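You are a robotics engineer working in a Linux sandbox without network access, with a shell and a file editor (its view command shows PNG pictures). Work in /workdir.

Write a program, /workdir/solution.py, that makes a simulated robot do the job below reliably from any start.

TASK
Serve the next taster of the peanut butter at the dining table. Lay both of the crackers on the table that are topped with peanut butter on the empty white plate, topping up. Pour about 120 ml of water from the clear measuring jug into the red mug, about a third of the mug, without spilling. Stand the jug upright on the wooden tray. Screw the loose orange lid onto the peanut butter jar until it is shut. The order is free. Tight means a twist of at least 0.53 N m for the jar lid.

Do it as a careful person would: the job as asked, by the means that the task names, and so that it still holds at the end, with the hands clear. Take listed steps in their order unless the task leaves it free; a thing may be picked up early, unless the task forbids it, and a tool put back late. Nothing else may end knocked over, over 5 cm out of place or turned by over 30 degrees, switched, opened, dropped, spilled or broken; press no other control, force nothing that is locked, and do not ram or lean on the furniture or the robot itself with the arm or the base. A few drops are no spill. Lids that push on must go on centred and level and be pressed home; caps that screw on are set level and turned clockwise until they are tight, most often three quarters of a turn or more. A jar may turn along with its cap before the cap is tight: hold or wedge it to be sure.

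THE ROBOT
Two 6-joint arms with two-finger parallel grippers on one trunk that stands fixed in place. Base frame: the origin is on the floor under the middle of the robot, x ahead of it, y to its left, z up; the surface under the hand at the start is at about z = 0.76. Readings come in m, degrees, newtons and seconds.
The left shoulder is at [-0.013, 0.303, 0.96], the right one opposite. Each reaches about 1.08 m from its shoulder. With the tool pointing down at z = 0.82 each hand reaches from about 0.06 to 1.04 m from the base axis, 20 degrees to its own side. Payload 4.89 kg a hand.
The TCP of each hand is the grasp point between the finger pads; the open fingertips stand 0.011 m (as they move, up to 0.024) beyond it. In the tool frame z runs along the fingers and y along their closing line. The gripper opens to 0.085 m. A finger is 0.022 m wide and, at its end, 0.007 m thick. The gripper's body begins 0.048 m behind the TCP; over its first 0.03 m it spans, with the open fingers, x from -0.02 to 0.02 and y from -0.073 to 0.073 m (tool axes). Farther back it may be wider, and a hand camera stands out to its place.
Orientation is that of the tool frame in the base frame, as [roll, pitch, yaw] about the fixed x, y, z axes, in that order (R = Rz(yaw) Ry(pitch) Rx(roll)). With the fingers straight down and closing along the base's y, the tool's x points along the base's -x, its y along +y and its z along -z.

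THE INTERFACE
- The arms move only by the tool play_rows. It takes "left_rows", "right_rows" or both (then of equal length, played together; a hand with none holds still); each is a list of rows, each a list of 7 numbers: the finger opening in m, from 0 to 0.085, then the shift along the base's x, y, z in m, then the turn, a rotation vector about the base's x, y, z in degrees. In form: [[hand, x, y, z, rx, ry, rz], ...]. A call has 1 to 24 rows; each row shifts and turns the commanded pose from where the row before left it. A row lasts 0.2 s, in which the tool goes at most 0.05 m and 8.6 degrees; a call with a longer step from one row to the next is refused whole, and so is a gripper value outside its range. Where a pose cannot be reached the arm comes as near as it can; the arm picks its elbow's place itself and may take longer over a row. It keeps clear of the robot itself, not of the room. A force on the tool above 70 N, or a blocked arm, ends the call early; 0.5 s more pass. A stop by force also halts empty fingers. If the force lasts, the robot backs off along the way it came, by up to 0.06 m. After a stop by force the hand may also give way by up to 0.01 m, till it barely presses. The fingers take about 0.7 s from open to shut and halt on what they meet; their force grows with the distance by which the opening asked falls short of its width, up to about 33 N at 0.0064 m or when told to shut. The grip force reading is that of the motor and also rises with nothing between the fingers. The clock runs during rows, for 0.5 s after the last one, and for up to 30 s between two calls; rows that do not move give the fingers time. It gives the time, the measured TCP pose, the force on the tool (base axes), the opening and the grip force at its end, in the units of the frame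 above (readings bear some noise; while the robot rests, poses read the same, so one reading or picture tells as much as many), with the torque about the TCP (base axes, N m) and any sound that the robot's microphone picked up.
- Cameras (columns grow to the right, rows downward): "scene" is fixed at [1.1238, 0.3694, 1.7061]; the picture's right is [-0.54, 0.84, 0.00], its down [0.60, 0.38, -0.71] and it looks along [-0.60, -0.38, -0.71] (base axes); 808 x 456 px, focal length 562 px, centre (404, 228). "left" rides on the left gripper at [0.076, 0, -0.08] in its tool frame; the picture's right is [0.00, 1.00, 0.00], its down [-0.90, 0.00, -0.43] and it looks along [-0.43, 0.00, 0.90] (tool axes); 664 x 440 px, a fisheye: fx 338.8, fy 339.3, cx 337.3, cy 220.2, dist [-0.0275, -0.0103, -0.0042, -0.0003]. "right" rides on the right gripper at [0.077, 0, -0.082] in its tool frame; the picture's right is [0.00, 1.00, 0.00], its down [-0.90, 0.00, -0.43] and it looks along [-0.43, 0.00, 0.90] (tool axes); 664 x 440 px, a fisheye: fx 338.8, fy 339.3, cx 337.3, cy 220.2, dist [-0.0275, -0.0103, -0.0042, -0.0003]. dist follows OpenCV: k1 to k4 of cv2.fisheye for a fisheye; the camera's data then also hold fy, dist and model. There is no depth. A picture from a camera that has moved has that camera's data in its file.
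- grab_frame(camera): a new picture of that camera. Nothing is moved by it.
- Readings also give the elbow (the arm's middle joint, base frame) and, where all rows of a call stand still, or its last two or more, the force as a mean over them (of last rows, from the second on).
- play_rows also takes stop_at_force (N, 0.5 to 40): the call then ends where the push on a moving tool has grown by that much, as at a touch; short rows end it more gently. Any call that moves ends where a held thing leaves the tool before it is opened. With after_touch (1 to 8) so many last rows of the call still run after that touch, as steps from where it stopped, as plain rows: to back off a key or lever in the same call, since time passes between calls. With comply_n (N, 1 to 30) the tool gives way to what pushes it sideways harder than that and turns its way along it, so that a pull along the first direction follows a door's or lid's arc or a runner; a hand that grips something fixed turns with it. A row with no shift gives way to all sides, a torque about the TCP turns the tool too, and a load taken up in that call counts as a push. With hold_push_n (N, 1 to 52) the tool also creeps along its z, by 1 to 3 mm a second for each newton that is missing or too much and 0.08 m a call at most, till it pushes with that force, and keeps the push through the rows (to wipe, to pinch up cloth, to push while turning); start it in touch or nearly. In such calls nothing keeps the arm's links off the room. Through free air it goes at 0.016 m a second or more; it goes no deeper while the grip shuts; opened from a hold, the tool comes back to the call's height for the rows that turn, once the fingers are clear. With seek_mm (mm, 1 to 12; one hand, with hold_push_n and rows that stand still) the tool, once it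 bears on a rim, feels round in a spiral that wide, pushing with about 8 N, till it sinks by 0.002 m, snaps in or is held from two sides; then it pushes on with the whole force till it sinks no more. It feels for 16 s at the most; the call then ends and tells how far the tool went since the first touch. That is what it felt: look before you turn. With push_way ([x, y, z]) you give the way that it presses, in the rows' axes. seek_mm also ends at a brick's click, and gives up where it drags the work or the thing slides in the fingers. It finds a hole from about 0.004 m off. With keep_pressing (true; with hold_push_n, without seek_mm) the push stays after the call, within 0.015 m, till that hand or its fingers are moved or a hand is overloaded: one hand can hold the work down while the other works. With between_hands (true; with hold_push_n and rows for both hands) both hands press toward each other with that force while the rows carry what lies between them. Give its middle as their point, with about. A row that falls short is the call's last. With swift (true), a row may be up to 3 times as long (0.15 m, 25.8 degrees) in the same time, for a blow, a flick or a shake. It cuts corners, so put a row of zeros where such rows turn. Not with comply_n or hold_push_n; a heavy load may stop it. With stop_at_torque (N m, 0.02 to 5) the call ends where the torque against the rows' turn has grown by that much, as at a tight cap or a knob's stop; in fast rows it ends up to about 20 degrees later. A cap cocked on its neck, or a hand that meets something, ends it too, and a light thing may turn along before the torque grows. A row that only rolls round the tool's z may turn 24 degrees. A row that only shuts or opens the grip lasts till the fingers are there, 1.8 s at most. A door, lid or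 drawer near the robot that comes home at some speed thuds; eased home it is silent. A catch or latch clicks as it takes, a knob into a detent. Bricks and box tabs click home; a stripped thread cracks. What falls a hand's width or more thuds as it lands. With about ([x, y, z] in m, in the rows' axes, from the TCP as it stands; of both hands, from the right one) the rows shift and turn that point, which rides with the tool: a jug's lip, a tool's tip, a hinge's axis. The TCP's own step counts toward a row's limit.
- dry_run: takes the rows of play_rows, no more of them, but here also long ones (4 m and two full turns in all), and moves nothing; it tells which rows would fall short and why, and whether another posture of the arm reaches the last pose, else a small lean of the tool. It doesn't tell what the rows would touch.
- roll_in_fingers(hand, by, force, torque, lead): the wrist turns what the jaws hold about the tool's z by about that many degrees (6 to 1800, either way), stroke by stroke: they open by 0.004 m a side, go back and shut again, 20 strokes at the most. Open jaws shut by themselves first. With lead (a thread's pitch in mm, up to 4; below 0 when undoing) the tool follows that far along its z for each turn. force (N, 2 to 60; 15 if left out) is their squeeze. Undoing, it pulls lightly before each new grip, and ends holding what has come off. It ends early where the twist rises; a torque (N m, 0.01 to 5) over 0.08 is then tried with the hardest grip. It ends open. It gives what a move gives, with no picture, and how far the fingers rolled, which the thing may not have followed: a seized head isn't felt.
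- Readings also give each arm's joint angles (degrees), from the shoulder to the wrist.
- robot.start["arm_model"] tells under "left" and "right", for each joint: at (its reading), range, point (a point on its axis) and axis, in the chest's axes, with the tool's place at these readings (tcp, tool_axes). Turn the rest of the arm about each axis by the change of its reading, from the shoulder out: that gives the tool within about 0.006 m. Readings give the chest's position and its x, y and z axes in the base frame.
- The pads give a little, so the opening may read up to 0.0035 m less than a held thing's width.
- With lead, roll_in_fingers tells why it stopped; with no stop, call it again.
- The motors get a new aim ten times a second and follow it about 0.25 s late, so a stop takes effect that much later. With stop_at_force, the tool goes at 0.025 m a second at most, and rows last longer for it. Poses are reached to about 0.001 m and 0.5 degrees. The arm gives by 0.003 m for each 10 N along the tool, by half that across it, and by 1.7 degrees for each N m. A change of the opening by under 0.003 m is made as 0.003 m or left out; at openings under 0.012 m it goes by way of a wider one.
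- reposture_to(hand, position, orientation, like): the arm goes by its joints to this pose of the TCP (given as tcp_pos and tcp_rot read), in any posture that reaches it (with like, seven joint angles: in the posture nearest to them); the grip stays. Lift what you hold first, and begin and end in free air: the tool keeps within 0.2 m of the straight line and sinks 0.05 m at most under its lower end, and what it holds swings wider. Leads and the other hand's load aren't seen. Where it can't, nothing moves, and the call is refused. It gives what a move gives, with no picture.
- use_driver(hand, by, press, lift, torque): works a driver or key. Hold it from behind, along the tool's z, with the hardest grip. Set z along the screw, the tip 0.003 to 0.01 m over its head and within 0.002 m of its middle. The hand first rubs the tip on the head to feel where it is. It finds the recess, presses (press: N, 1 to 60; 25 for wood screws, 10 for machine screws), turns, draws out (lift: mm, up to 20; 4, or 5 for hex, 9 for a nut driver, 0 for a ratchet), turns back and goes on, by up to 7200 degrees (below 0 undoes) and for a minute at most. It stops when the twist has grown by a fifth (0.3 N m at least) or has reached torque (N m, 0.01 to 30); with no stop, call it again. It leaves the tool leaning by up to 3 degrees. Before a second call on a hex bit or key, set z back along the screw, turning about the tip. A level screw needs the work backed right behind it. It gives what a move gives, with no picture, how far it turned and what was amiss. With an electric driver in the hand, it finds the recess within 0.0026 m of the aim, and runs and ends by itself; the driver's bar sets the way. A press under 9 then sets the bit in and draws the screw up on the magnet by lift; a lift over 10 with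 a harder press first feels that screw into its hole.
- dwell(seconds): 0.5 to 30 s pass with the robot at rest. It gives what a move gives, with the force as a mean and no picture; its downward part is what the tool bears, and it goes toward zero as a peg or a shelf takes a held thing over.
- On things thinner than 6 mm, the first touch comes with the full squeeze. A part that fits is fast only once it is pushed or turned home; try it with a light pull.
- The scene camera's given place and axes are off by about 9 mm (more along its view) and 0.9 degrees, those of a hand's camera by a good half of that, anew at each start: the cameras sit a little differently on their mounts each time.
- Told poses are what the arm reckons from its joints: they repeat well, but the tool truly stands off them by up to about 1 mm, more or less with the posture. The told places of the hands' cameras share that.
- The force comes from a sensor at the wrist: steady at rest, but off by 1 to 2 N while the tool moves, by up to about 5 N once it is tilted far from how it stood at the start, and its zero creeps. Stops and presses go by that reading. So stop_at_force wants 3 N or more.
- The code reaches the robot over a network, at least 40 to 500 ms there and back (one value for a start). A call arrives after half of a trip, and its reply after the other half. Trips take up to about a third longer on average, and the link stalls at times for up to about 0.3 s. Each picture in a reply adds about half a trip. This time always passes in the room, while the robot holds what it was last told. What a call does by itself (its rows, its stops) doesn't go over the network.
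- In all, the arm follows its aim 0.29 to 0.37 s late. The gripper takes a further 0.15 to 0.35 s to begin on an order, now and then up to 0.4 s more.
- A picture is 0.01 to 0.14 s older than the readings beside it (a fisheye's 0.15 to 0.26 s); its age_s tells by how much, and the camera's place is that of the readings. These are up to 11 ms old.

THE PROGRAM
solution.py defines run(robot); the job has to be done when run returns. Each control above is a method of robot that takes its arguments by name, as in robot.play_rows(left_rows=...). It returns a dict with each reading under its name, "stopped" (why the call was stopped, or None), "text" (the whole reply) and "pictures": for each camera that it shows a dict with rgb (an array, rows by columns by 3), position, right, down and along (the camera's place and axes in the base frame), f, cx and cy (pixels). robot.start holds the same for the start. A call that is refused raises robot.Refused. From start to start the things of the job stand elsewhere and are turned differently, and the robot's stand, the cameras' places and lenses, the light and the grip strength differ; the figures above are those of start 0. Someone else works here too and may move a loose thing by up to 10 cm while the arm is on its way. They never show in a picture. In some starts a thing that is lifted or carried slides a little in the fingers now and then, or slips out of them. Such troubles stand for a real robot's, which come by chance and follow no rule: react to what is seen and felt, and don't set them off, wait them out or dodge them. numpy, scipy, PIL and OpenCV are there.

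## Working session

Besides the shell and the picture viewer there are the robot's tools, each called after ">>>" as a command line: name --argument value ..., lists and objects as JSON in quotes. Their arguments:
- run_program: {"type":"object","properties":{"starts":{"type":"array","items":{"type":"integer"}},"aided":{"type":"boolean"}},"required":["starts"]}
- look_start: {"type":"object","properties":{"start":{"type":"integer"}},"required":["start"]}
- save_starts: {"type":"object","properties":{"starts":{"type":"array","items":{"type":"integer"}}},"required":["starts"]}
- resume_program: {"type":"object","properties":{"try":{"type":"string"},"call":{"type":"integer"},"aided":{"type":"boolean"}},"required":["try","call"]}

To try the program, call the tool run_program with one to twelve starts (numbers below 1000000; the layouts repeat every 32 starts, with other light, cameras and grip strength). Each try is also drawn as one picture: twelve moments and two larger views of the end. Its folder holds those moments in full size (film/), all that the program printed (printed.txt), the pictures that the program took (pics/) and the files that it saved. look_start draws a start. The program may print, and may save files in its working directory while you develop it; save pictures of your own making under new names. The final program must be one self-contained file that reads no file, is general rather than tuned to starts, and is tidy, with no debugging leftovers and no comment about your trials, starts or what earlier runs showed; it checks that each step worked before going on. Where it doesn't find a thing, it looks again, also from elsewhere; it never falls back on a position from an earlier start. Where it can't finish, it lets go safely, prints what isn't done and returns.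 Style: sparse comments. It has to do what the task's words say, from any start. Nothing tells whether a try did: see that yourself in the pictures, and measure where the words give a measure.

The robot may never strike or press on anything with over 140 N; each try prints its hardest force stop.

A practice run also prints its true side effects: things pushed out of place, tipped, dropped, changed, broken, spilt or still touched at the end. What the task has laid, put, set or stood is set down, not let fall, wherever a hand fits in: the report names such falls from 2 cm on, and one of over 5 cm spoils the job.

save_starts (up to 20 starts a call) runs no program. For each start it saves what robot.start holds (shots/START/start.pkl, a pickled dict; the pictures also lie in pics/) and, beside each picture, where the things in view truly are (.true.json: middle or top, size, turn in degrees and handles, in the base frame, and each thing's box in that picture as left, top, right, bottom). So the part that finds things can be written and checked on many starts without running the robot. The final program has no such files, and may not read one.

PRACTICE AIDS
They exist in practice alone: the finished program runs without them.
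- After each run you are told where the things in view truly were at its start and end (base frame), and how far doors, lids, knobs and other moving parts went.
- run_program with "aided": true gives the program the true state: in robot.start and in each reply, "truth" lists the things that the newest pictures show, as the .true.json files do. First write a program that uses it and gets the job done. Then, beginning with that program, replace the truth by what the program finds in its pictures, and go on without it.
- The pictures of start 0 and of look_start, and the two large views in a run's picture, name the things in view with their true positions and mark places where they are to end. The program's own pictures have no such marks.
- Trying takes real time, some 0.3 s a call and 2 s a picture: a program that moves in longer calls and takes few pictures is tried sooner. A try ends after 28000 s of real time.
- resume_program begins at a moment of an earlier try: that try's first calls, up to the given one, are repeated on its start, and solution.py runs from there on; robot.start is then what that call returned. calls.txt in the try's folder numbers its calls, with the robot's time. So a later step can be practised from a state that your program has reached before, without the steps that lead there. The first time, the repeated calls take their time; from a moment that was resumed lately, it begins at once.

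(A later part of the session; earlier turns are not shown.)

```bash
cd /workdir && cat src/40_table.py
```

```text
# ---------------------------------------------------------------- handling

# Lookouts and resting places of the hands: x, y, height over the table, yaw of the camera.
SURVEY = {
    "right": [(0.76, -0.36, 0.42, 180), (0.55, -0.42, 0.42, 180), (0.6, -0.35, 0.28, 270), (0.36, -0.22, 0.4, 180),
              (0.68, -0.1, 0.34, 150), (0.6, -0.22, 0.2, 70)],
    "left": [(0.38, 0.4, 0.42, 180), (0.56, 0.3, 0.36, 90), (0.56, 0.05, 0.2, 20), (0.36, 0.05, 0.4, 180),
             (0.4, -0.12, 0.3, 265), (0.62, -0.02, 0.32, 190)],
}
REST = {"right": (0.62, -0.42, 0.44, 180), "left": (0.42, 0.42, 0.46, 180)}
CLOTH = {"right": (0.3, 0.92, -0.58, 0.15), "left": (0.22, 0.85, -0.4, 0.35)}
WANTED = {Cruet: 1, Jug: 1, Mug: 1, Tray: 1, Jar: 1, Lid: 1, Plate: 1, Cracker: 2}
BARE = (0.3, 0.56, -0.43, 0.2)      # only things of the job stand here
STAND = [(-4.83, 0.0, 5.0, TABLE + 0.04), (0.0, 0.0, 0.08, 2.0)]     # the robot's platform and mast


def lookout(entry):
    return overhead(entry[:2], *entry[2:])


def highest(ratings):
    return max((rating for rating in ratings if rating is not None), default=None)


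def best(options, rate, what):
    """The option that rates highest; a rating of None rules it out."""
    rated = [(rating, option) for option in options if (rating := rate(option)) is not None]
    if not rated:
        raise OutOfReach(f"there is no way to {what}")
    return max(rated, key=lambda pair: pair[0])[1]


class Table:
    """What is known about the table, and the ways to look at, take and set down its things."""

    def __init__(self, robot):
        readings = dict(robot.start)
        self.left, self.right = Hand(robot, "left", readings), Hand(robot, "right", readings)
        self.things = []

    def other(self, hand):
        return self.left if hand is self.right else self.right

    def posts(self, skip):
        return STAND + [post for thing in self.things if thing not in skip for post in thing.posts]

    def room(self, thing, place):
        """The gap that a thing would leave round itself at a place."""
        return clearance([(*at_height(place, 0), thing.radius)], self.posts([thing]))

    # Moving

    def gap(self, hand, angles, opening=None, load=(), skip=()):
        """How near the hand comes to anything at these joint angles, and the wrist to what lies flat on the table."""
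        posts = self.posts([*skip, self.left.load, self.right.load])
        balls = np.vstack([hand.chain.balls(q, opening or hand.opening, load) for q in angles])
        wrist = (balls[:, 2] - balls[:, 3])[balls[:, 3] >= WRIST].min() - TABLE - 0.015
        return min(clearance(balls, posts), separation(balls, self.other(hand).balls), wrist)

    def comfort(self, hand, way, near, **about):
        """Rates the close poses `near`, reached by `way`, by room and ease; None rules them out."""
        lead = hand.plan([*way, near[0]])
        angles = lead and hand.chain.trace(near, lead[-1])
        if not angles or (gap := self.gap(hand, angles, **about)) < -0.004:
            return None
        margin = min(hand.chain.margin(q) for q in angles)
        return 1000 * min(gap, 0.03) + 0.4 * min(margin, 25) - 0.02 * np.abs(angles[0] - hand.joints).max()

    def way(self, hand, goal):
        """The gap left on the way up, across and down to a pose, and that way. A load stays as low as is safe."""
        start, other = hand.pose, self.other(hand).balls
        lowest, room = (hand.grasp.position[2] + hand.load.lift, hand.load.slack) if hand.load else (0.12, 0.01)
        outward = heading(azimuth_of((start.position + goal.position) / 2 - hand.chain.points[0]))
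        choice = -1.0, []
        for bow, height in product((0, 0.12), np.arange(lowest, 0.45, 0.01)):
            up, over = (pose.raised(max(height - pose.height, 0)) for pose in (start, goal))
            bend = [Pose((up.position + over.position) / 2 + bow * outward, up.rotation)] if bow else []
            rise = hand.plan([up])
            across = rise and hand.plan([*bend, over], rise[-1])
            descent = across and hand.plan([goal], across[-1])
            if descent:
                ends = np.vstack([hand.chain.balls(q, hand.opening, hand.burden) for q in rise[1:] + descent])
                gap = min(self.gap(hand, across, load=hand.burden), separation(ends, other))
                if gap > choice[0] + 0.001:
                    choice = gap, [up] * int(up.height > start.height + 0.003) + bend + [over] * int(over.height > goal.height + 0.003)
                if gap > room:
                    break
        return choice

    def go(self, hand, goal, still=1):
        """Goes to a pose over whatever is in the way."""
        pace = hand.load.pace if hand.load else 1.0
        if apart(hand.pose.position, goal.position) > 0.02 or Line(hand.pose, goal).steps(1, 10) > 1:
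            gap, way = self.way(hand, goal)
            if gap < -0.004:
                raise OutOfReach(f"the {hand.side} arm has no clear way to {np.round(goal.position, 2)}")
            for pose in way:
                hand.move(pose, pace, still=0)
        hand.move(goal, pace, still)

    def resting(self, hand):
        return Line(hand.pose, lookout(REST[hand.side])).steps(0.03, 10) < 1

    def rest(self, hand):
        if not self.resting(hand):
            self.go(hand, lookout(REST[hand.side]), still=0)

    def employ(self, hand):
        """Gets the other arm out of this one's way."""
        self.rest(self.other(hand))
        return hand

    # Looking

    def looks(self, hand, poses):
        """Views from those of the poses that the hand can get to."""
        views = []
        for pose in poses:
            with suppress(OutOfReach):
                self.go(hand, pose, still=0)
                views.append(hand.look())
        return views

    def survey(self, hand, shift):
        self.employ(hand)
        views = self.looks(hand, [lookout(np.add(entry, [shift, shift, 0, 500 * shift])) for entry in SURVEY[hand.side]])
        hand.mount = calibrate(views, CLOTH[hand.side])
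        return views

    def known(self, kind):
        return [thing for thing in self.things if isinstance(thing, kind)]

    def explore(self):
        """Finds everything; what is missed is sought again from other lookouts."""
        for shift, doubt in ((0, 1), (0.04, 1), (-0.04, 0.8), (0.02, 0.6)):
            views = self.survey(self.right, shift) + self.survey(self.left, shift)
            for kind, count in WANTED.items():
                if not self.known(kind) and len(found := kind.find(views, kind.zone, count, doubt=doubt)) == count:
                    self.things += found
            missing = [kind.name for kind in WANTED if not self.known(kind)]
            if not missing:
                return None
        return "not found: " + ", ".join(missing)

    def update(self, thing, views, reach=0.13):
        """Finds a thing again near where it was; returns how far off that was, or None."""
        twins = [twin.position for twin in self.things if twin is not thing and twin.name == thing.name]

        def belief(seen):
            return seen.rating - 1.5 * min(apart(seen.position, thing.position), 0.1)

        found = thing.find(views, around(thing.position, reach), 2, twins) + thing.again(views)
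        seen = max(found, key=belief, default=None)
        if seen is None or (len(views) == 1 and belief(seen) < thing.sure):
            return None
        off = apart(seen.position, thing.position)
        vars(thing).update(vars(seen), yaw=seen.yaw if thing.period else thing.yaw)
        return off

    def search(self, hand, thing):
        """Looks for a thing from high up, ever farther from where it was."""
        views, yaw = [], hand.yaw
        homeward = unit(at_height(hand.chain.points[0], 0) - thing.position)
        for turned, aside, reach in ((0, 0.06, 0.15), (70, 0.16, 0.2), (-70, 0.06, 0.25), (180, 0.12, 0.35), (120, 0.06, 0.6)):
            height = max(0.28 + 0.5 * thing.top, 0.75 * reach)
            views += self.looks(hand, [overhead(thing.position + aside * homeward, height, yaw + turned)])
            if views and self.update(thing, views, reach) is not None:
                return
        raise Trouble(f"the {thing.name} is no longer to be seen")

    def confirm(self, hand, thing):
        """Whether a thing is about where it was believed to be; if not, it is found anew."""
        off = self.update(thing, [hand.look()])
        if off is None:
            self.search(hand, thing)
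        return off is not None and off < 0.012

    def settle(self, hand, thing, viewpoint):
        """Goes to viewpoint() until the thing is seen from there where it was expected."""
        for _ in range(4):
            self.go(hand, viewpoint(), still=0)
            if self.confirm(hand, thing):
                return
        raise Trouble(f"the {thing.name} could not be pinned down")

    def gauge(self, hand, vessel):
        """Looks into a vessel from four sides; returns the millilitres in it, or None."""
        for _ in range(3):
            self.settle(hand, vessel, lambda: overhead(vessel.position, 0.225, 190))
            views = self.looks(hand, [overhead(vessel.position, 0.225, yaw) for yaw in (280, 190, 100, 10)])
            if vessel.outline.match(views[-1:], *vessel.pose) > vessel.sure:
                return vessel.fit(views).water(views)
        raise Trouble(f"the {vessel.name} could not be measured")

    def check_hold(self, hand, *others, leeway=0.0):
        """Corrects the grasp if the load slid by more than the leeway; the other hand's fresh view may help."""
        thing, tool, held = hand.load, hand.pose, hand.grasp.inverse
        views = [view.soft for view in (hand.look(steady=bool(others)), *others)]

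        def slid(x):
            R = turn(x[2:].T)
            return Pose(np.stack([x[0], 0 * x[0], x[1]], -1) + R @ held.position, R @ held.rotation)

        def score(x):
            position, rotation = slid(x)
            match = thing.held.match(views, tool.position + position @ tool.rotation.T, tool.rotation @ rotation)
            return match - 0.02 * np.linalg.norm(x.T / thing.play, axis=-1)

        seen = slid(summit(score, np.outer(thing.play, [-1, 1])))
        moved = thing.hull @ (seen.rotation - held.rotation).T + seen.position - held.position
        if np.linalg.norm(moved, axis=1).max() > leeway:
            hand.grasp = seen.inverse

    # Taking and setting down

    def choose_grasp(self, hand, thing, then=None):
        """The roomiest grasp; then(grasp, hover) rates what is to be done with it."""
        skip = [thing] + ([] if thing.on_cloth else self.known(Plate))

        def rate(grasp):
            tool = thing.pose @ grasp
            hover = tool.backed(thing.hover)
            here = self.comfort(hand, [], [hover, tool.backed(0.04), tool], opening=thing.opening, skip=skip)
            later = 0.0 if here is None or then is None else then(grasp, hover)
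            if here is not None and later is not None:
                lean = np.linalg.norm(swing_and_yaw(grasp.rotation)[0])
                return here + later - 0.3 * lean - 60 * abs(tool.rotation[2, 1])

        return best(thing.grasps(), rate, f"take the {thing.name} with the {hand.side} hand")

    def reach_for(self, hand, thing, then=None):
        """Goes to the hover over a thing; returns the grasp."""
        self.employ(hand)
        if not thing.rating:
            self.search(hand, thing)
        if thing.on_cloth:
            self.settle(hand, thing, lambda: (thing.pose @ self.choose_grasp(hand, thing, then)).backed(thing.hover))
        grasp = self.choose_grasp(hand, thing, then)
        self.go(hand, (thing.pose @ grasp).backed(thing.hover), still=0)
        return grasp

    def take(self, hand, thing, then=None):
        self.seize(hand, thing, self.reach_for(hand, thing, then))

    def seize(self, hand, thing, grasp):
        """From the hover: goes in, shuts the fingers and lifts."""
        pose, tool = thing.pose, thing.pose @ grasp
        hand.grip(thing.opening)
        unladen = hand.read("force")[2]
        thing.enter(hand, tool)
        thing.rating = 0.0
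        width = hand.grip(thing.nip or thing.squeeze)
        if abs(width - thing.span) > 0.004 or width < hand.opening + 0.001:
            raise Trouble(f"the {thing.name} is not squarely between the fingers")
        hand.load, hand.grasp = thing, thing.hanging(grasp)
        hand.move((pose @ hand.grasp).raised(hand.pose.height - tool.height + thing.lift), pace=0.2)
        if thing.nip:
            hand.grip(thing.squeeze)
        if thing.weight:
            hand.wait()
            if unladen - hand.read("force")[2] < 0.4 * thing.weight or abs(hand.width - thing.span) > 0.003:
                hand.feel(thing.lift, 4)
                hand.release()
                raise Trouble(f"the {thing.name} slid in the fingers")

    def set_down(self, hand, pose, rim=0.0):
        """Lowers the load until it stands at about this pose, lets go and draws back."""
        thing, tool = hand.load, pose @ hand.grasp
        drop = max(thing.slack, rim) + 0.01
        self.go(hand, tool.raised(drop))
        if not hand.feel(drop + 0.025, thing.touch):
            raise Trouble(f"nothing was felt under the {thing.name}")
        early = hand.pose.height - tool.height
        if early > max(thing.slack, 0.01):
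            hand.grasp = hand.grasp.raised(thing.slack / 2)
            hand.move(hand.pose.raised(0.03), pace=0.2)
            raise Trouble(f"the {thing.name} met something too soon")
        thing.leave(hand, tool)

    def bypass(self, thing, goal):
        """The bends and end of a short way on which a thing passes over as little as can be."""
        (plate,), (cruet,) = self.known(Plate), self.known(Cruet)
        grid = Grid((0.32, 0.9, cruet.position[1] + 0.16, plate.position[1]), 0.04)
        stops = np.vstack([thing.position, goal, grid.points(0).reshape(-1, 3)])[:, :2]
        x, y = np.linspace(stops[:, None], stops, 20).T
        risk = 0.0
        for *place, radius, top in self.posts([thing]):
            risk = np.maximum(risk, (top - TABLE) * ramp(apart((x, y), place) - radius - thing.radius, 0.02, 0.005))
        cost = np.linalg.norm(stops[:, None] - stops, axis=-1) * (1 + 500 * risk.mean(-1)) + 0.04
        after, way = dijkstra(cost, indices=1, return_predecessors=True)[1], [0]
        while way[-1] != 1:
            way.append(after[way[-1]])
        return stops[way[1:]]

    def haul(self, hand, pose):
        """Takes a heavy load to a pose round the other things, and lets go if it slides down on the way."""
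        thing = hand.load
        for place in self.bypass(thing, pose.position):
            goal = (Pose(at_height(place, 0), pose.rotation) @ hand.grasp).raised(thing.lift)
            angles = hand.plan([goal])
            if not angles or self.gap(hand, angles, load=thing.balls(hand.grasp.raised(thing.slack))) < 0.002:
                with suppress(OutOfReach):
                    self.go(hand, goal)
                continue
            for _ in range(8):
                if not hand.move(goal, thing.pace, stop_at_force=0.65 * thing.weight):
                    break
                if hand.feel(0.008, thing.touch):
                    thing.leave(hand, hand.pose)
                    raise Trouble(f"the {thing.name} slid down in the fingers")
        self.set_down(hand, pose)

    def free_place(self, thing, near, rate):
        """A bare spot for a thing, about as near as can be."""
        def rating(place):
            room = self.room(thing, place)
            if room > 0.02 and (extra := rate(place)) is not None:
                return 1000 * min(room, 0.075) - 60 * apart(place, near) + extra

        places = sorted(Grid(BARE, 0.04).points(0).reshape(-1, 3), key=lambda place: apart(place, near))
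        return best(places[:60], rating, f"set the {thing.name} down")

    def put_aside(self, hand, near):
        thing, hand.grasp = hand.load, hand.load.landing(hand.grasp)
        yaws = thing.yaw + np.arange(0, 360, 30)

        def rate(place, yaw):
            tool = standing(place, yaw) @ hand.grasp
            rating = self.comfort(hand, [], [tool.raised(0.05), tool, tool.backed(thing.hover)])
            return rating and rating - 0.1 * abs(wrap(yaw - thing.yaw))

        place = self.free_place(thing, near, lambda place: 0 if any(rate(place, yaw) for yaw in yaws) else None)
        self.set_down(hand, standing(place, best(yaws, lambda yaw: rate(place, yaw), f"set the {thing.name} down")))

    def bring_to(self, hand, thing):
        """The other hand passes on what this one cannot take where it is."""
        try:
            self.choose_grasp(self.employ(hand), thing)
        except OutOfReach:
            self.take(self.other(hand), thing)
            self.put_aside(self.other(hand), (0.42, -0.1))

    def withdraw(self, hand):
        """Brings an empty hand away from whatever it is round."""
        narrow = hand.width < 0.04
        if hand.opening < 0.06:
            hand.release(0.02 if narrow else min(hand.width + 0.017, OPEN))
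        hand.move(hand.pose.backed(0.06 if narrow else 0.03), pace=0.3, still=0)
        hand.move(hand.pose.raised(np.clip(0.2 - hand.pose.height, 0.01, 0.11)), pace=0.5, still=0)

    def recover(self):
        """After a trouble: both hands come free, and what they carry is set down."""
        left, right = self.left, self.right
        loaded = [(hand, hand.load.position) for hand in (right, left) if hand.load]
        if not self.resting(left):
            if not left.load:
                self.withdraw(left)
            self.rest(left)
        if not right.load and not self.resting(right):
            self.withdraw(right)
        position, rotation = right.pose
        if rotation[2, 2] > 0:
            right.move(Pose(position, frame(heading(azimuth_of(rotation[:, 2]) + 20, -30), UP)), pace=0.6, still=0)
        for hand, place in loaded:
            self.put_aside(self.employ(hand), place)

    def finish(self):
        for hand in (self.right, self.left):
            if hand.load:
                hand.feel(hand.pose.height, hand.load.touch)
                hand.load.leave(hand, hand.pose)
            self.rest(hand)
```

```bash
cd /workdir && sed -n 1,300p src/50_job.py
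```

```text
# ---------------------------------------------------------------- the job

SERVING = 120       # millilitres
TIGHT = 0.78        # newton metres
THREAD = 150        # a lid that binds before this turn is cocked


class Water:
    """The right hand pours while the left one's camera watches the level in the mug."""

    def __init__(self, table):
        self.table, self.hand, self.eye = table, table.right, table.left
        (self.jug,), (self.mug,), (self.tray,) = map(table.known, (Jug, Mug, Tray))
        self.served, self.stock, self.azimuth = 0.0, None, None
        self.onset = self.enough = None     # the tilts at which the water begins to run and a serving is out

    def do(self):
        if not self.hand.load and apart(self.jug.position, self.tray.position) > 0.1:
            self.take_jug()
        if self.hand.load:
            for _ in range(3):
                if self.served < SERVING - 12:
                    self.pour()
            self.stand_jug()
        if not self.jug.stands_in([self.hand.look(), self.eye.look(steady=True)], 0.03, Tray.floor):
            return "the jug was not seen upright on the tray"
        if abs(self.served - SERVING) > 20:
            return f"the mug holds about {self.served:.0f} ml"

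    # Taking the jug

    def inspector(self):
        near = apart(self.jug.position, self.hand.chain.points[0]) < 0.3
        return self.table.employ(self.eye if near else self.hand)

    def rate_take(self, pose, grasp):
        tool = pose @ grasp
        hover = tool.backed(Jug.hover)
        here = self.table.comfort(self.hand, [], [hover.raised(0.05), hover, tool], opening=Jug.opening, skip=[self.jug])
        if here is None or here < 14:
            return None
        held = Jug.hanging(grasp)
        pouring = highest(self.rate_pour(azimuth, held, [tool]) for azimuth in range(45, 211, 15))
        return pouring and self.can_stand(held, tool) and here + pouring

    def can_stand(self, grasp, tool):
        return any(self.rate_stance(stance, grasp, [tool]) for stance in self.stances()) or None

    def take_jug(self):
        table, hand, jug = self.table, self.hand, self.jug
        if self.stock is None:
            self.stock = table.gauge(self.inspector(), jug)
        if self.stock is None:
            raise Trouble("the water in the jug was not seen")
        self.onset, self.enough = Jug.tilt_for(self.stock - np.array([self.served, SERVING]))
        for _ in range(3):
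            eye = self.inspector()
            table.settle(eye, jug, lambda: overhead(jug.position, 0.225, 150))
            table.employ(hand)
            if any(self.rate_take(jug.pose, grasp) for grasp in jug.grasps()):
                break
            self.shift_jug()
        grasp = best(jug.grasps(), lambda grasp: self.rate_take(jug.pose, grasp), "take the jug by its handle")
        table.go(hand, (jug.pose @ grasp).backed(Jug.hover + 0.02), still=0)
        if not jug.stands_in([hand.look()], 0.012):
            raise Trouble("the jug is no longer where it was")
        table.seize(hand, jug, grasp)

    def plan_shift(self):
        """The hand, pinch and way for the least shift that brings the handle within reach."""
        table, jug = self.table, self.jug
        start, yaw = jug.position, jug.yaw

        def way(place, by, pinch):
            return lambda s: standing(start + s * (place - start), yaw + s * by) @ pinch

        def rate(option):
            hand, pinch, place, by, taking = option
            poses = [way(place, by, pinch)(s) for s in np.linspace(0, 1, 13)]
            rating = table.comfort(hand, [], poses, opening=0.07, load=jug.balls(pinch), skip=[jug])
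            return rating and rating + taking - 0.1 * abs(by)

        places = sorted(Grid(BARE, 0.04).points(0).reshape(-1, 3), key=lambda place: apart(place, start))
        for place in [start] + places[:40]:
            takings = {by: highest(self.rate_take(standing(place, yaw + by), grasp) for grasp in jug.grasps()) or 0
                       for by in range(-90, 91, 30)}
            for hand in (self.hand, self.eye):
                options = [(hand, pinch, place, by, taking) for by, taking in takings.items() if taking > 45
                           for pinch in jug.pinches()]
                if any(map(rate, options)):
                    _, pinch, _, by, _ = best(options, rate, "")
                    return hand, way(place, by, pinch), max(apart(place, start) / 0.012, abs(by) / 3.5, 1), pinch
        raise OutOfReach("there is no way to turn the jug's handle toward the hand")

    def shift_jug(self):
        """The pinch is a poor hold, so the jug stays just over the table."""
        table, jug = self.table, self.jug
        table.rest(self.hand)
        hand, way, steps, pinch = self.plan_shift()
        table.employ(hand).grip(0.07)
        table.go(hand, way(0).backed(0.08), still=0)
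        if not jug.stands_in([hand.look()], 0.008):
            raise Trouble("the jug is no longer where it was")
        hand.approach(way(0))
        if abs(hand.grip(0) - 0.048) > 0.004:
            raise Trouble("the jug is not squarely between the fingers")
        hand.move(way(0).raised(0.014), pace=0.2)
        hand.sweep(lambda s: way(s).raised(0.014), steps)
        hand.feel(0.03, 4.5)
        hand.release(0.07)
        hand.move(hand.pose.backed(0.08), pace=0.4, still=0)
        jug.stand(way(1) @ pinch.inverse)

    # Pouring

    def pouring(self, azimuth, tilt):
        """The jug's pose; as it tips, its lip comes forward and down over the middle of the mug."""
        away = max(1 - tilt / (self.onset - 4), 0)
        R = turn(azimuth * UP) @ turn([0, tilt, 0])
        height = max(0.125, 0.04 + (R @ (Jug.lip - [0.05, 0, 0]))[2]) + 0.02 * away
        lip = at_height(self.mug.position, height) - (0.005 + 0.08 * away) * heading(azimuth)
        return Pose(lip - R @ Jug.lip, R)

    def pour_way(self, azimuth, grasp):
        return [self.pouring(azimuth, tilt) @ grasp for tilt in np.linspace(0, self.enough + 6, 7)]

    def rate_pour(self, azimuth, grasp, way=()):
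        poses = self.pour_way(azimuth, grasp)
        if abs(wrap(azimuth_of(poses[0].rotation[:, 2]) - 130)) > 80:
            return None     # the hand would be behind the mug
        rating = self.table.comfort(self.hand, way, poses, load=self.jug.balls(grasp), skip=[self.mug, self.jug])
        return rating and rating - 0.05 * abs(azimuth - 100)

    def watch_pose(self):
        """From where the left hand sees into the mug past the stream."""
        table, hand, eye = self.table, self.hand, self.eye
        angles = hand.plan(self.pour_way(self.azimuth, hand.grasp))
        swept = np.vstack([hand.chain.balls(q, hand.opening, hand.burden) for q in angles])

        def pose(side, spin):
            return overhead(self.mug.position + 0.125 * heading(side) - 0.076 * heading(side + spin), 0.19, side + spin)

        def rate(option):
            look = pose(*option)
            angles = eye.plan([look])
            if angles and (room := separation(eye.chain.balls(angles[-1], eye.opening), swept)) > 0.01:
                rating = table.comfort(eye, [], [look])
                return rating and (rating + 400 * min(room, 0.06) - 0.1 * abs(option[0] - self.azimuth)
                                   + 150 * min(look.position[0], 0.3) + 1000 * min(table.way(eye, look)[0], 0.01))

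        return pose(*best(product(range(15, 211, 15), (-70, 70)), rate, "watch the mug"))

    def pour(self):
        table, hand, eye, mug = self.table, self.hand, self.eye, self.mug
        self.onset = Jug.tilt_for(self.stock - self.served)
        for _ in range(3):
            table.settle(eye, mug, lambda: overhead((max(mug.position[0], 0.36), mug.position[1] + 0.13), 0.37, 120))
            self.azimuth = best(range(45, 211, 15), lambda azimuth: self.rate_pour(azimuth, hand.grasp), "pour")
            table.go(hand, self.pouring(self.azimuth, 0) @ hand.grasp, still=0)
            table.go(eye, self.watch_pose(), still=0)
            if table.confirm(eye, mug):
                break
        else:
            raise Trouble("the mug does not stay in its place")
        try:
            self.meter()
        finally:
            if hand.load:
                self.tip(self.onset - 9)
                hand.wait(1)
                self.tip(0)
        self.served = mug.water([eye.look()]) or self.served

    def meter(self):
        """Tips the jug on for as long as the stream would fall short of the serving."""
        hand, eye, mug = self.hand, self.eye, self.mug
        for tilt, leeway in ((10, 0.018), (self.onset - 14, 0.008), (self.onset - 5, 0.008)):
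            self.tip(tilt)
            self.check_hold(view := eye.look(), leeway)
        if not mug.stands_in([view], 0.006):
            raise Trouble("the mug is no longer where it was")
        tilt, history, sighted = self.onset, [], False
        self.tip(tilt)
        for _ in range(45):
            seen = mug.water([view := eye.look(steady=True)])
            if seen and seen < self.stock - Jug.keeps(tilt + 4):
                self.served, sighted = max(seen, self.served - 5), True
            history = history[-2:] + [(hand.readings["clock"], self.served)]
            flow = max(self.served - history[0][1], 0) / max(history[-1][0] - history[0][0], 1.0)
            if self.served + 0.5 * flow > SERVING - 1:
                return
            believed = self.tilt
            self.check_hold(view, 0.01)
            tilt += self.tilt - believed
            short = SERVING - self.served - 4 * flow
            if short > 0 and tilt < self.enough + 4 * sighted:
                tilt += np.clip(short / 110, 0.3, 0.8)
            self.tip(tilt)
        if not sighted:
            self.served = self.stock - Jug.keeps(tilt)

    def check_hold(self, view, leeway):
        grasp = self.hand.grasp
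        self.table.check_hold(self.hand, view, leeway=leeway)
        if self.hand.grasp is not grasp and self.rate_pour(self.azimuth, self.hand.grasp) is None:
            raise Trouble("the jug has slid too far in the fingers")

    @property
    def tilt(self):
        axis = (self.hand.pose @ self.hand.grasp.inverse).rotation[:, 2]
        return np.degrees(np.arctan2(axis @ heading(self.azimuth), axis[2]))

    def tip(self, tilt):
        """On the way to this tilt, the hand makes up for a slide of the jug."""
        hand, now = self.hand, self.tilt
        off = (self.pouring(self.azimuth, now) @ hand.grasp).inverse @ hand.pose
        twist = turn_vector(off.rotation)

        def way(s):
            rest = Pose((1 - s) * off.position, turn((1 - s) * twist))
            return self.pouring(self.azimuth, now + s * (tilt - now)) @ hand.grasp @ rest

        hand.sweep(way, max(abs(tilt - now) / 3, np.linalg.norm(twist) / 1.5, np.linalg.norm(off.position) / 0.003) + 0.1)

    # Standing it on the tray

    def stances(self):
        tray = self.tray
        return [standing(tray.position + along * heading(tray.yaw) + 0.02 * heading(yaw), yaw, Tray.floor)
                for along in (0, -0.045, 0.045) for yaw in range(0, 360, 15)]

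    def rate_stance(self, stance, grasp, way=()):
        tool = stance @ grasp
        rating = self.table.comfort(self.hand, way, [tool.raised(0.1), tool, tool.backed(Jug.hover)], skip=[self.tray])
        return rating and (rating - 150 * apart(stance.position, self.tray.position)
                           - 0.03 * abs(wrap(azimuth_of(stance.rotation[:, 0]) - self.jug.yaw)))

    def choose_stance(self):
        hand = self.hand
        hand.grasp = Jug.landing(hand.grasp)
        return best(self.stances(), lambda stance: self.rate_stance(stance, hand.grasp), "stand the jug on the tray")

    def stand_jug(self):
        table, hand, eye, tray = self.table, self.hand, self.eye, self.tray
        for _ in range(3):
            table.settle(eye, tray, lambda: overhead((max(tray.position[0], 0.4), tray.position[1] + 0.06), 0.46, 90))
            stance = self.choose_stance()
            table.go(hand, (stance @ hand.grasp).raised(0.09), still=0)
            if tray.stands_in([view := eye.look()], 0.02):
                break
        else:
            raise Trouble("the tray does not stay in its place")
        table.check_hold(hand, view, leeway=0.008)
        table.set_down(hand, self.choose_stance(), rim=Tray.top)


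class Crackers:
    """The right hand carries them just over the table, so that a slip does no harm."""

    def __init__(self, table):
        self.table, self.hand = table, table.right
        self.crackers, (self.plate,) = table.known(Cracker), table.known(Plate)

    def do(self):
        table, plate = self.table, self.plate
        table.employ(self.hand)
        for _ in range(5):
            for cracker in self.crackers:
                if not cracker.rating:
                    self.examine(cracker)
            table.settle(self.hand, plate, lambda: overhead(plate.position - [0.03, 0.05, 0], 0.2, 180))
            waiting = [cracker for cracker in self.crackers if not self.laid(cracker)]
            if not waiting:
                return None
            self.lay(min(waiting, key=lambda cracker: apart(cracker.position, plate.position)))
        raise Trouble("a cracker does not stay on the plate")

    def twin(self, cracker):
        return self.crackers[cracker is self.crackers[0]]

    def laid(self, cracker):
        """Whether it lies flat on the plate and leaves room for the other."""
        mine, other = (apart(one.position, self.plate.position) for one in (cracker, self.twin(cracker)))
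        return mine < 0.06 and cracker.tilt < 12 and cracker.pose.height < 0.013 and (mine > 0.018 or other < 0.06)

    def examine(self, cracker):
        """Looks for a cracker that may lie anyhow, then at it from four sides."""
        table, hand = self.table, self.hand
        for height, yaw, reach in ((0.2, 180, 0.1), (0.3, 250, 0.15), (0.36, 110, 0.25)):
            views = table.looks(hand, [overhead(cracker.position, height, yaw)])
            for seen in Cracker.find(views, around(cracker.position, reach), 2, [self.twin(cracker).position], 0.4):
                if seen.study(table.looks(hand, [overhead(seen.position, 0.15, yaw) for yaw in (280, 190, 100, 10)])):
                    vars(cracker).update(vars(seen))
                    return
        raise Trouble("a cracker is no longer to be seen")

    def choose_place(self, cracker, grasp):
        """Side by side, the first one farther from the second, with the fingers across the line between them."""
```

```bash
cd /workdir && sed -n 300,561p src/50_job.py
```

```text
        """Side by side, the first one farther from the second, with the fingers across the line between them."""
        middle, twin = self.plate.position, self.twin(cracker)
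        across = azimuth_of(middle - twin.position)
        if self.laid(twin):
            distance, sides = max(0.07 - apart(middle, twin.position), 0.02), [across]
        else:
            distance, sides = 0.035, across + np.arange(-60, 61, 20)
        options = [standing(middle + distance * heading(side), side + flip - azimuth_of(grasp.rotation[:, 0]), Plate.floor)
                   for side in sides for flip in (0, 180)]

        def rate(pose):
            tool = pose @ grasp
            rating = self.table.comfort(self.hand, [], [tool.raised(0.05), tool, tool.backed(cracker.hover)],
                                        skip=[self.plate, twin])
            return rating and rating + 300 * (pose.position - middle) @ heading(across)

        return best(options, rate, "reach the plate")

    def lay(self, cracker):
        table, hand, plate = self.table, self.hand, self.plate
        table.take(hand, cracker)
        place = self.choose_place(cracker, hand.grasp)
        if apart(cracker.position, plate.position) > 0.17:
            gate = Pose(plate.position + 0.15 * unit(cracker.position - plate.position), place.rotation)
            gate = gate.raised(cracker.lift) @ hand.grasp
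            if table.way(hand, gate)[0] > cracker.slack:
                table.go(hand, gate, still=0)
        table.settle(hand, plate, lambda: (self.choose_place(cracker, hand.grasp) @ hand.grasp).raised(0.022))
        table.set_down(hand, self.choose_place(cracker, hand.grasp))
        table.update(cracker, [hand.look()], 0.012)


class Closing:
    """The jar is brought to where one hand can hold it while the other screws the lid on."""

    def __init__(self, table):
        self.table, self.left, self.right = table, table.left, table.right
        (self.jar,), (self.lid,) = table.known(Jar), table.known(Lid)
        self.home, self.bench, self.turned, self.tight = None, None, 0.0, False

    def holding(self, place, azimuth=110):
        """The holder's poses: above the jar, behind it, and round it."""
        hold = Pose(at_height(place, 0.036) - 0.005 * heading(azimuth), frame(heading(azimuth, -18), UP))
        return hold.backed(0.05).raised(0.1), hold.backed(0.035), hold

    def bring_jar(self):
        table, hand, jar = self.table, self.right, self.jar
        if self.bench is not None:
            return
        grasp = table.reach_for(hand, jar)
        self.home = self.home or jar.pose
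        table.seize(hand, jar, grasp)

        def rate(place):
            if hand.plan([standing(place, jar.yaw) @ hand.grasp]):
                return table.comfort(hand, [], self.holding(place), skip=[self.lid])

        bench = table.free_place(jar, (0.42, -0.15), rate)
        table.haul(hand, standing(bench, jar.yaw))
        self.bench = bench

    def do(self):
        if self.tight:
            return
        self.bring_jar()
        if isinstance(self.jar, ShutJar):
            self.hold_jar()
        else:
            self.fetch_lid()
            self.hold_jar()
            self.seat_lid()
        self.screw()
        self.let_go()

    def fetch_lid(self):
        """Gets the lid into the left hand, top up."""
        table, lid = self.table, self.lid
        if not lid.rating:
            table.search(table.employ(self.left if lid.position[1] > 0 else self.right), lid)
        for _ in range(2):
            hand = self.left if lid.top_up else self.right
            table.bring_to(hand, lid)
            grasp = table.reach_for(hand, lid)
            if lid.top_up == (hand is self.left):
                break
        table.seize(hand, lid, grasp)
        hand.grasp = Pose(grasp.position, downward(0))
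        if hand is self.right:
            self.hand_over()

    def hand_over(self):
        """The right hand holds the lid out top first and the left takes it from that side."""
        table, left, right, lid = self.table, self.left, self.right, self.lid

        def offering(place):
            return [Pose(at_height(place, 0.24), frame(heading(*way), UP)) for way in ((135, -30), (115, 20))]

        def rate(place):
            halfway, offer = offering(place)
            rating = table.comfort(right, [halfway], [offer, offer.backed(0.06)])
            return rating and rating - 60 * apart(place, (0.45, -0.15))

        halfway, offer = offering(best([(x, y) for x in (0.4, 0.45, 0.5) for y in (-0.15, -0.1, -0.05, 0)], rate,
                                       "hand the lid over"))
        table.go(right, Pose(halfway.position, right.pose.rotation), still=0)
        right.move(halfway, still=0)
        right.move(offer, pace=0.6)
        top = right.pose @ right.grasp.inverse
        inward = top.rotation[:, 2]
        closing = right.pose.rotation[:, 1]
        meet = Pose(top.position - 0.0005 * inward, frame(inward, -closing * np.sign(closing[0])))
        left.grip(OPEN)
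        table.go(left, Pose(meet.backed(0.1).raised(0.1).position, frame(-UP, meet.rotation[:, 0])), still=0)
        left.move(meet.backed(0.1), still=0)
        left.move(meet.backed(0.035), pace=0.5, still=0)
        left.approach(meet)
        if abs(left.grip(0) - lid.span) > 0.004:
            left.release()
            left.move(meet.backed(0.1))
            raise Trouble("the left hand missed the lid")
        right.release()
        lid.top_up, left.load, left.grasp = True, lid, Pose(0.0185 * UP, downward(0))
        right.move(right.pose.backed(0.06), pace=0.5, still=0)
        left.move(left.pose.backed(0.06), pace=0.5, still=0)

    def hold_jar(self):
        table, left, right, jar = self.table, self.left, self.right, self.jar
        table.go(left, overhead(jar.position + [0, 0.17, 0], 0.24, 155), still=0)
        right.grip(OPEN)
        above, behind, hold = self.holding(jar.position)
        right.move(above)
        if table.update(jar, [right.look()], 0.03) is None:
            self.bench = None
            raise Trouble("the jar is not where it was stood")
        above, behind, hold = self.holding(jar.position)
        right.move(behind, pace=0.5, still=0)
        right.approach(hold)
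        if abs(right.grip(0) - jar.span) > 0.004:
            raise Trouble("the jar is not squarely between the fingers")

    def seat_lid(self):
        table, left, jar = self.table, self.left, self.jar
        table.go(left, overhead(jar.position - 0.06 * heading(150), 0.2, 150))
        if table.update(jar, [left.look()], 0.015) is None:
            raise Trouble("the jar's neck was not seen")
        table.check_hold(left)
        seated = standing(jar.position, 150 - azimuth_of(left.grasp.rotation[:, 0]), 0.084) @ left.grasp
        left.move(seated.raised(0.03), pace=0.5, still=0)
        left.move(seated.raised(0.02), pace=0.2)
        if not left.feel(0.03, 4):
            raise Trouble("the lid did not meet the jar")
        if left.pose.height > seated.height + 0.005:
            left.feel(0.015, 5)
        if left.pose.height > seated.height + 0.005:
            left.play([[0] * 7] * 3, hold_push_n=8, seek_mm=6)
        if abs(left.pose.height - seated.height) > 0.005:
            left.move(seated.raised(0.03), pace=0.3)
            raise Trouble("the lid does not sit on the neck")
        centre = (left.pose @ left.grasp.inverse).position
        left.release()
        shut = ShutJar(at_height(centre, 0))
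        shut.yaw = jar.yaw
        table.things = [thing for thing in table.things if thing not in (jar, self.lid)] + [shut]
        self.jar = shut

    def grip_lid(self, yaw):
        for _ in range(2):      # the arm gives way when it lets go, so the first move may miss
            self.left.move(overhead(self.jar.position, 0.1, yaw))
        if abs(self.left.grip(0) - Lid.span) > 0.004:
            raise Trouble("the lid is not squarely between the fingers")

    def stroke(self):
        """Turns the lid on, by small steps once it resists; returns whether it will go no farther."""
        left, before, twists = self.left, self.turned, [0.0] * 30
        self.grip_lid(150)
        left.wait()
        free, start = left.read("moment")[2], left.yaw
        resists = left.play([[0, 0, 0, 0, 0, 0, -3]] * 24, hold_push_n=6, stop_at_torque=0.25)
        while True:
            self.turned = before + wrap(start - left.yaw)
            if not resists or self.turned - before > 90:
                return False
            left.wait()
            twists.append(left.read("moment")[2] - free)
            pads_slip = np.mean(twists[-30:]) > 0.62
            if pads_slip or np.mean(twists[-3:]) > (TIGHT if self.turned > THREAD else 0.45):
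                return True
            left.play([[0, 0, 0, 0, 0, 0, -np.clip(3 * (TIGHT - twists[-1]), 0.8, 2.5)]])

    def turn_back(self):
        for _ in range(int(self.turned / 72 + 1.5)):
            self.grip_lid(80)
            self.left.play([[0, 0, 0, 0, 0, 0, 3]] * 24)
            self.left.release()
        self.turned = 0.0

    def screw(self):
        left = self.left
        if apart(left.pose.position, self.jar.position) > 0.02:
            left.grip(OPEN)
            self.table.go(left, overhead(self.jar.position, 0.14, 150))
            left.approach(overhead(self.jar.position, 0.1, 150))
        for _ in range(12):
            binds = self.stroke()
            self.tight = binds and self.turned > THREAD
            left.release()
            if self.tight:
                return
            if binds:
                self.turn_back()
        raise Trouble("the lid does not come tight")

    def let_go(self):
        left, right = self.left, self.right
        left.move(left.pose.raised(0.1), pace=0.5, still=0)
        self.table.rest(left)
        right.release()
        right.move(right.pose.backed(0.035), pace=0.3, still=0)
        right.move(right.pose.backed(0.015).raised(0.14), pace=0.6, still=0)

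    def return_jar(self):
        table, hand, jar = self.table, self.right, self.jar
        if self.home is None or apart(jar.position, self.home.position) < 0.015:
            return

        def then(grasp, hover):
            tool = self.home @ grasp
            return table.comfort(hand, [hover], [tool.raised(0.04), tool, tool.backed(jar.hover)], skip=[jar])

        table.take(hand, jar, then)
        table.haul(hand, self.home)
        table.confirm(hand, jar)


def attempt(table, what, step, refused, tries=12):
    """Runs a step until it works; the step returns what is left amiss, if anything."""
    for _ in range(tries):
        try:
            amiss = step()
            break
        except (Trouble, refused) as trouble:
            amiss = trouble
            print("Trouble:", trouble)
        try:
            table.recover()
        except (Trouble, refused) as trouble:
            print("Trouble:", trouble)
    if amiss:
        print(f"Not done: {what} ({amiss})")
    return not amiss


def run(robot):
    table = Table(robot)
    if attempt(table, "the whole job", table.explore, robot.Refused, tries=3):
        water, closing, crackers = Water(table), Closing(table), Crackers(table)
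        for what, step in (("pouring the water and standing the jug on the tray", water.do),
                           ("screwing the lid on", closing.do),
                           ("laying the crackers on the plate", crackers.do),
                           ("putting the jar back", closing.return_jar)):
            attempt(table, what, step, robot.Refused)
    attempt(table, "drawing the hands back", table.finish, robot.Refused, tries=2)
```

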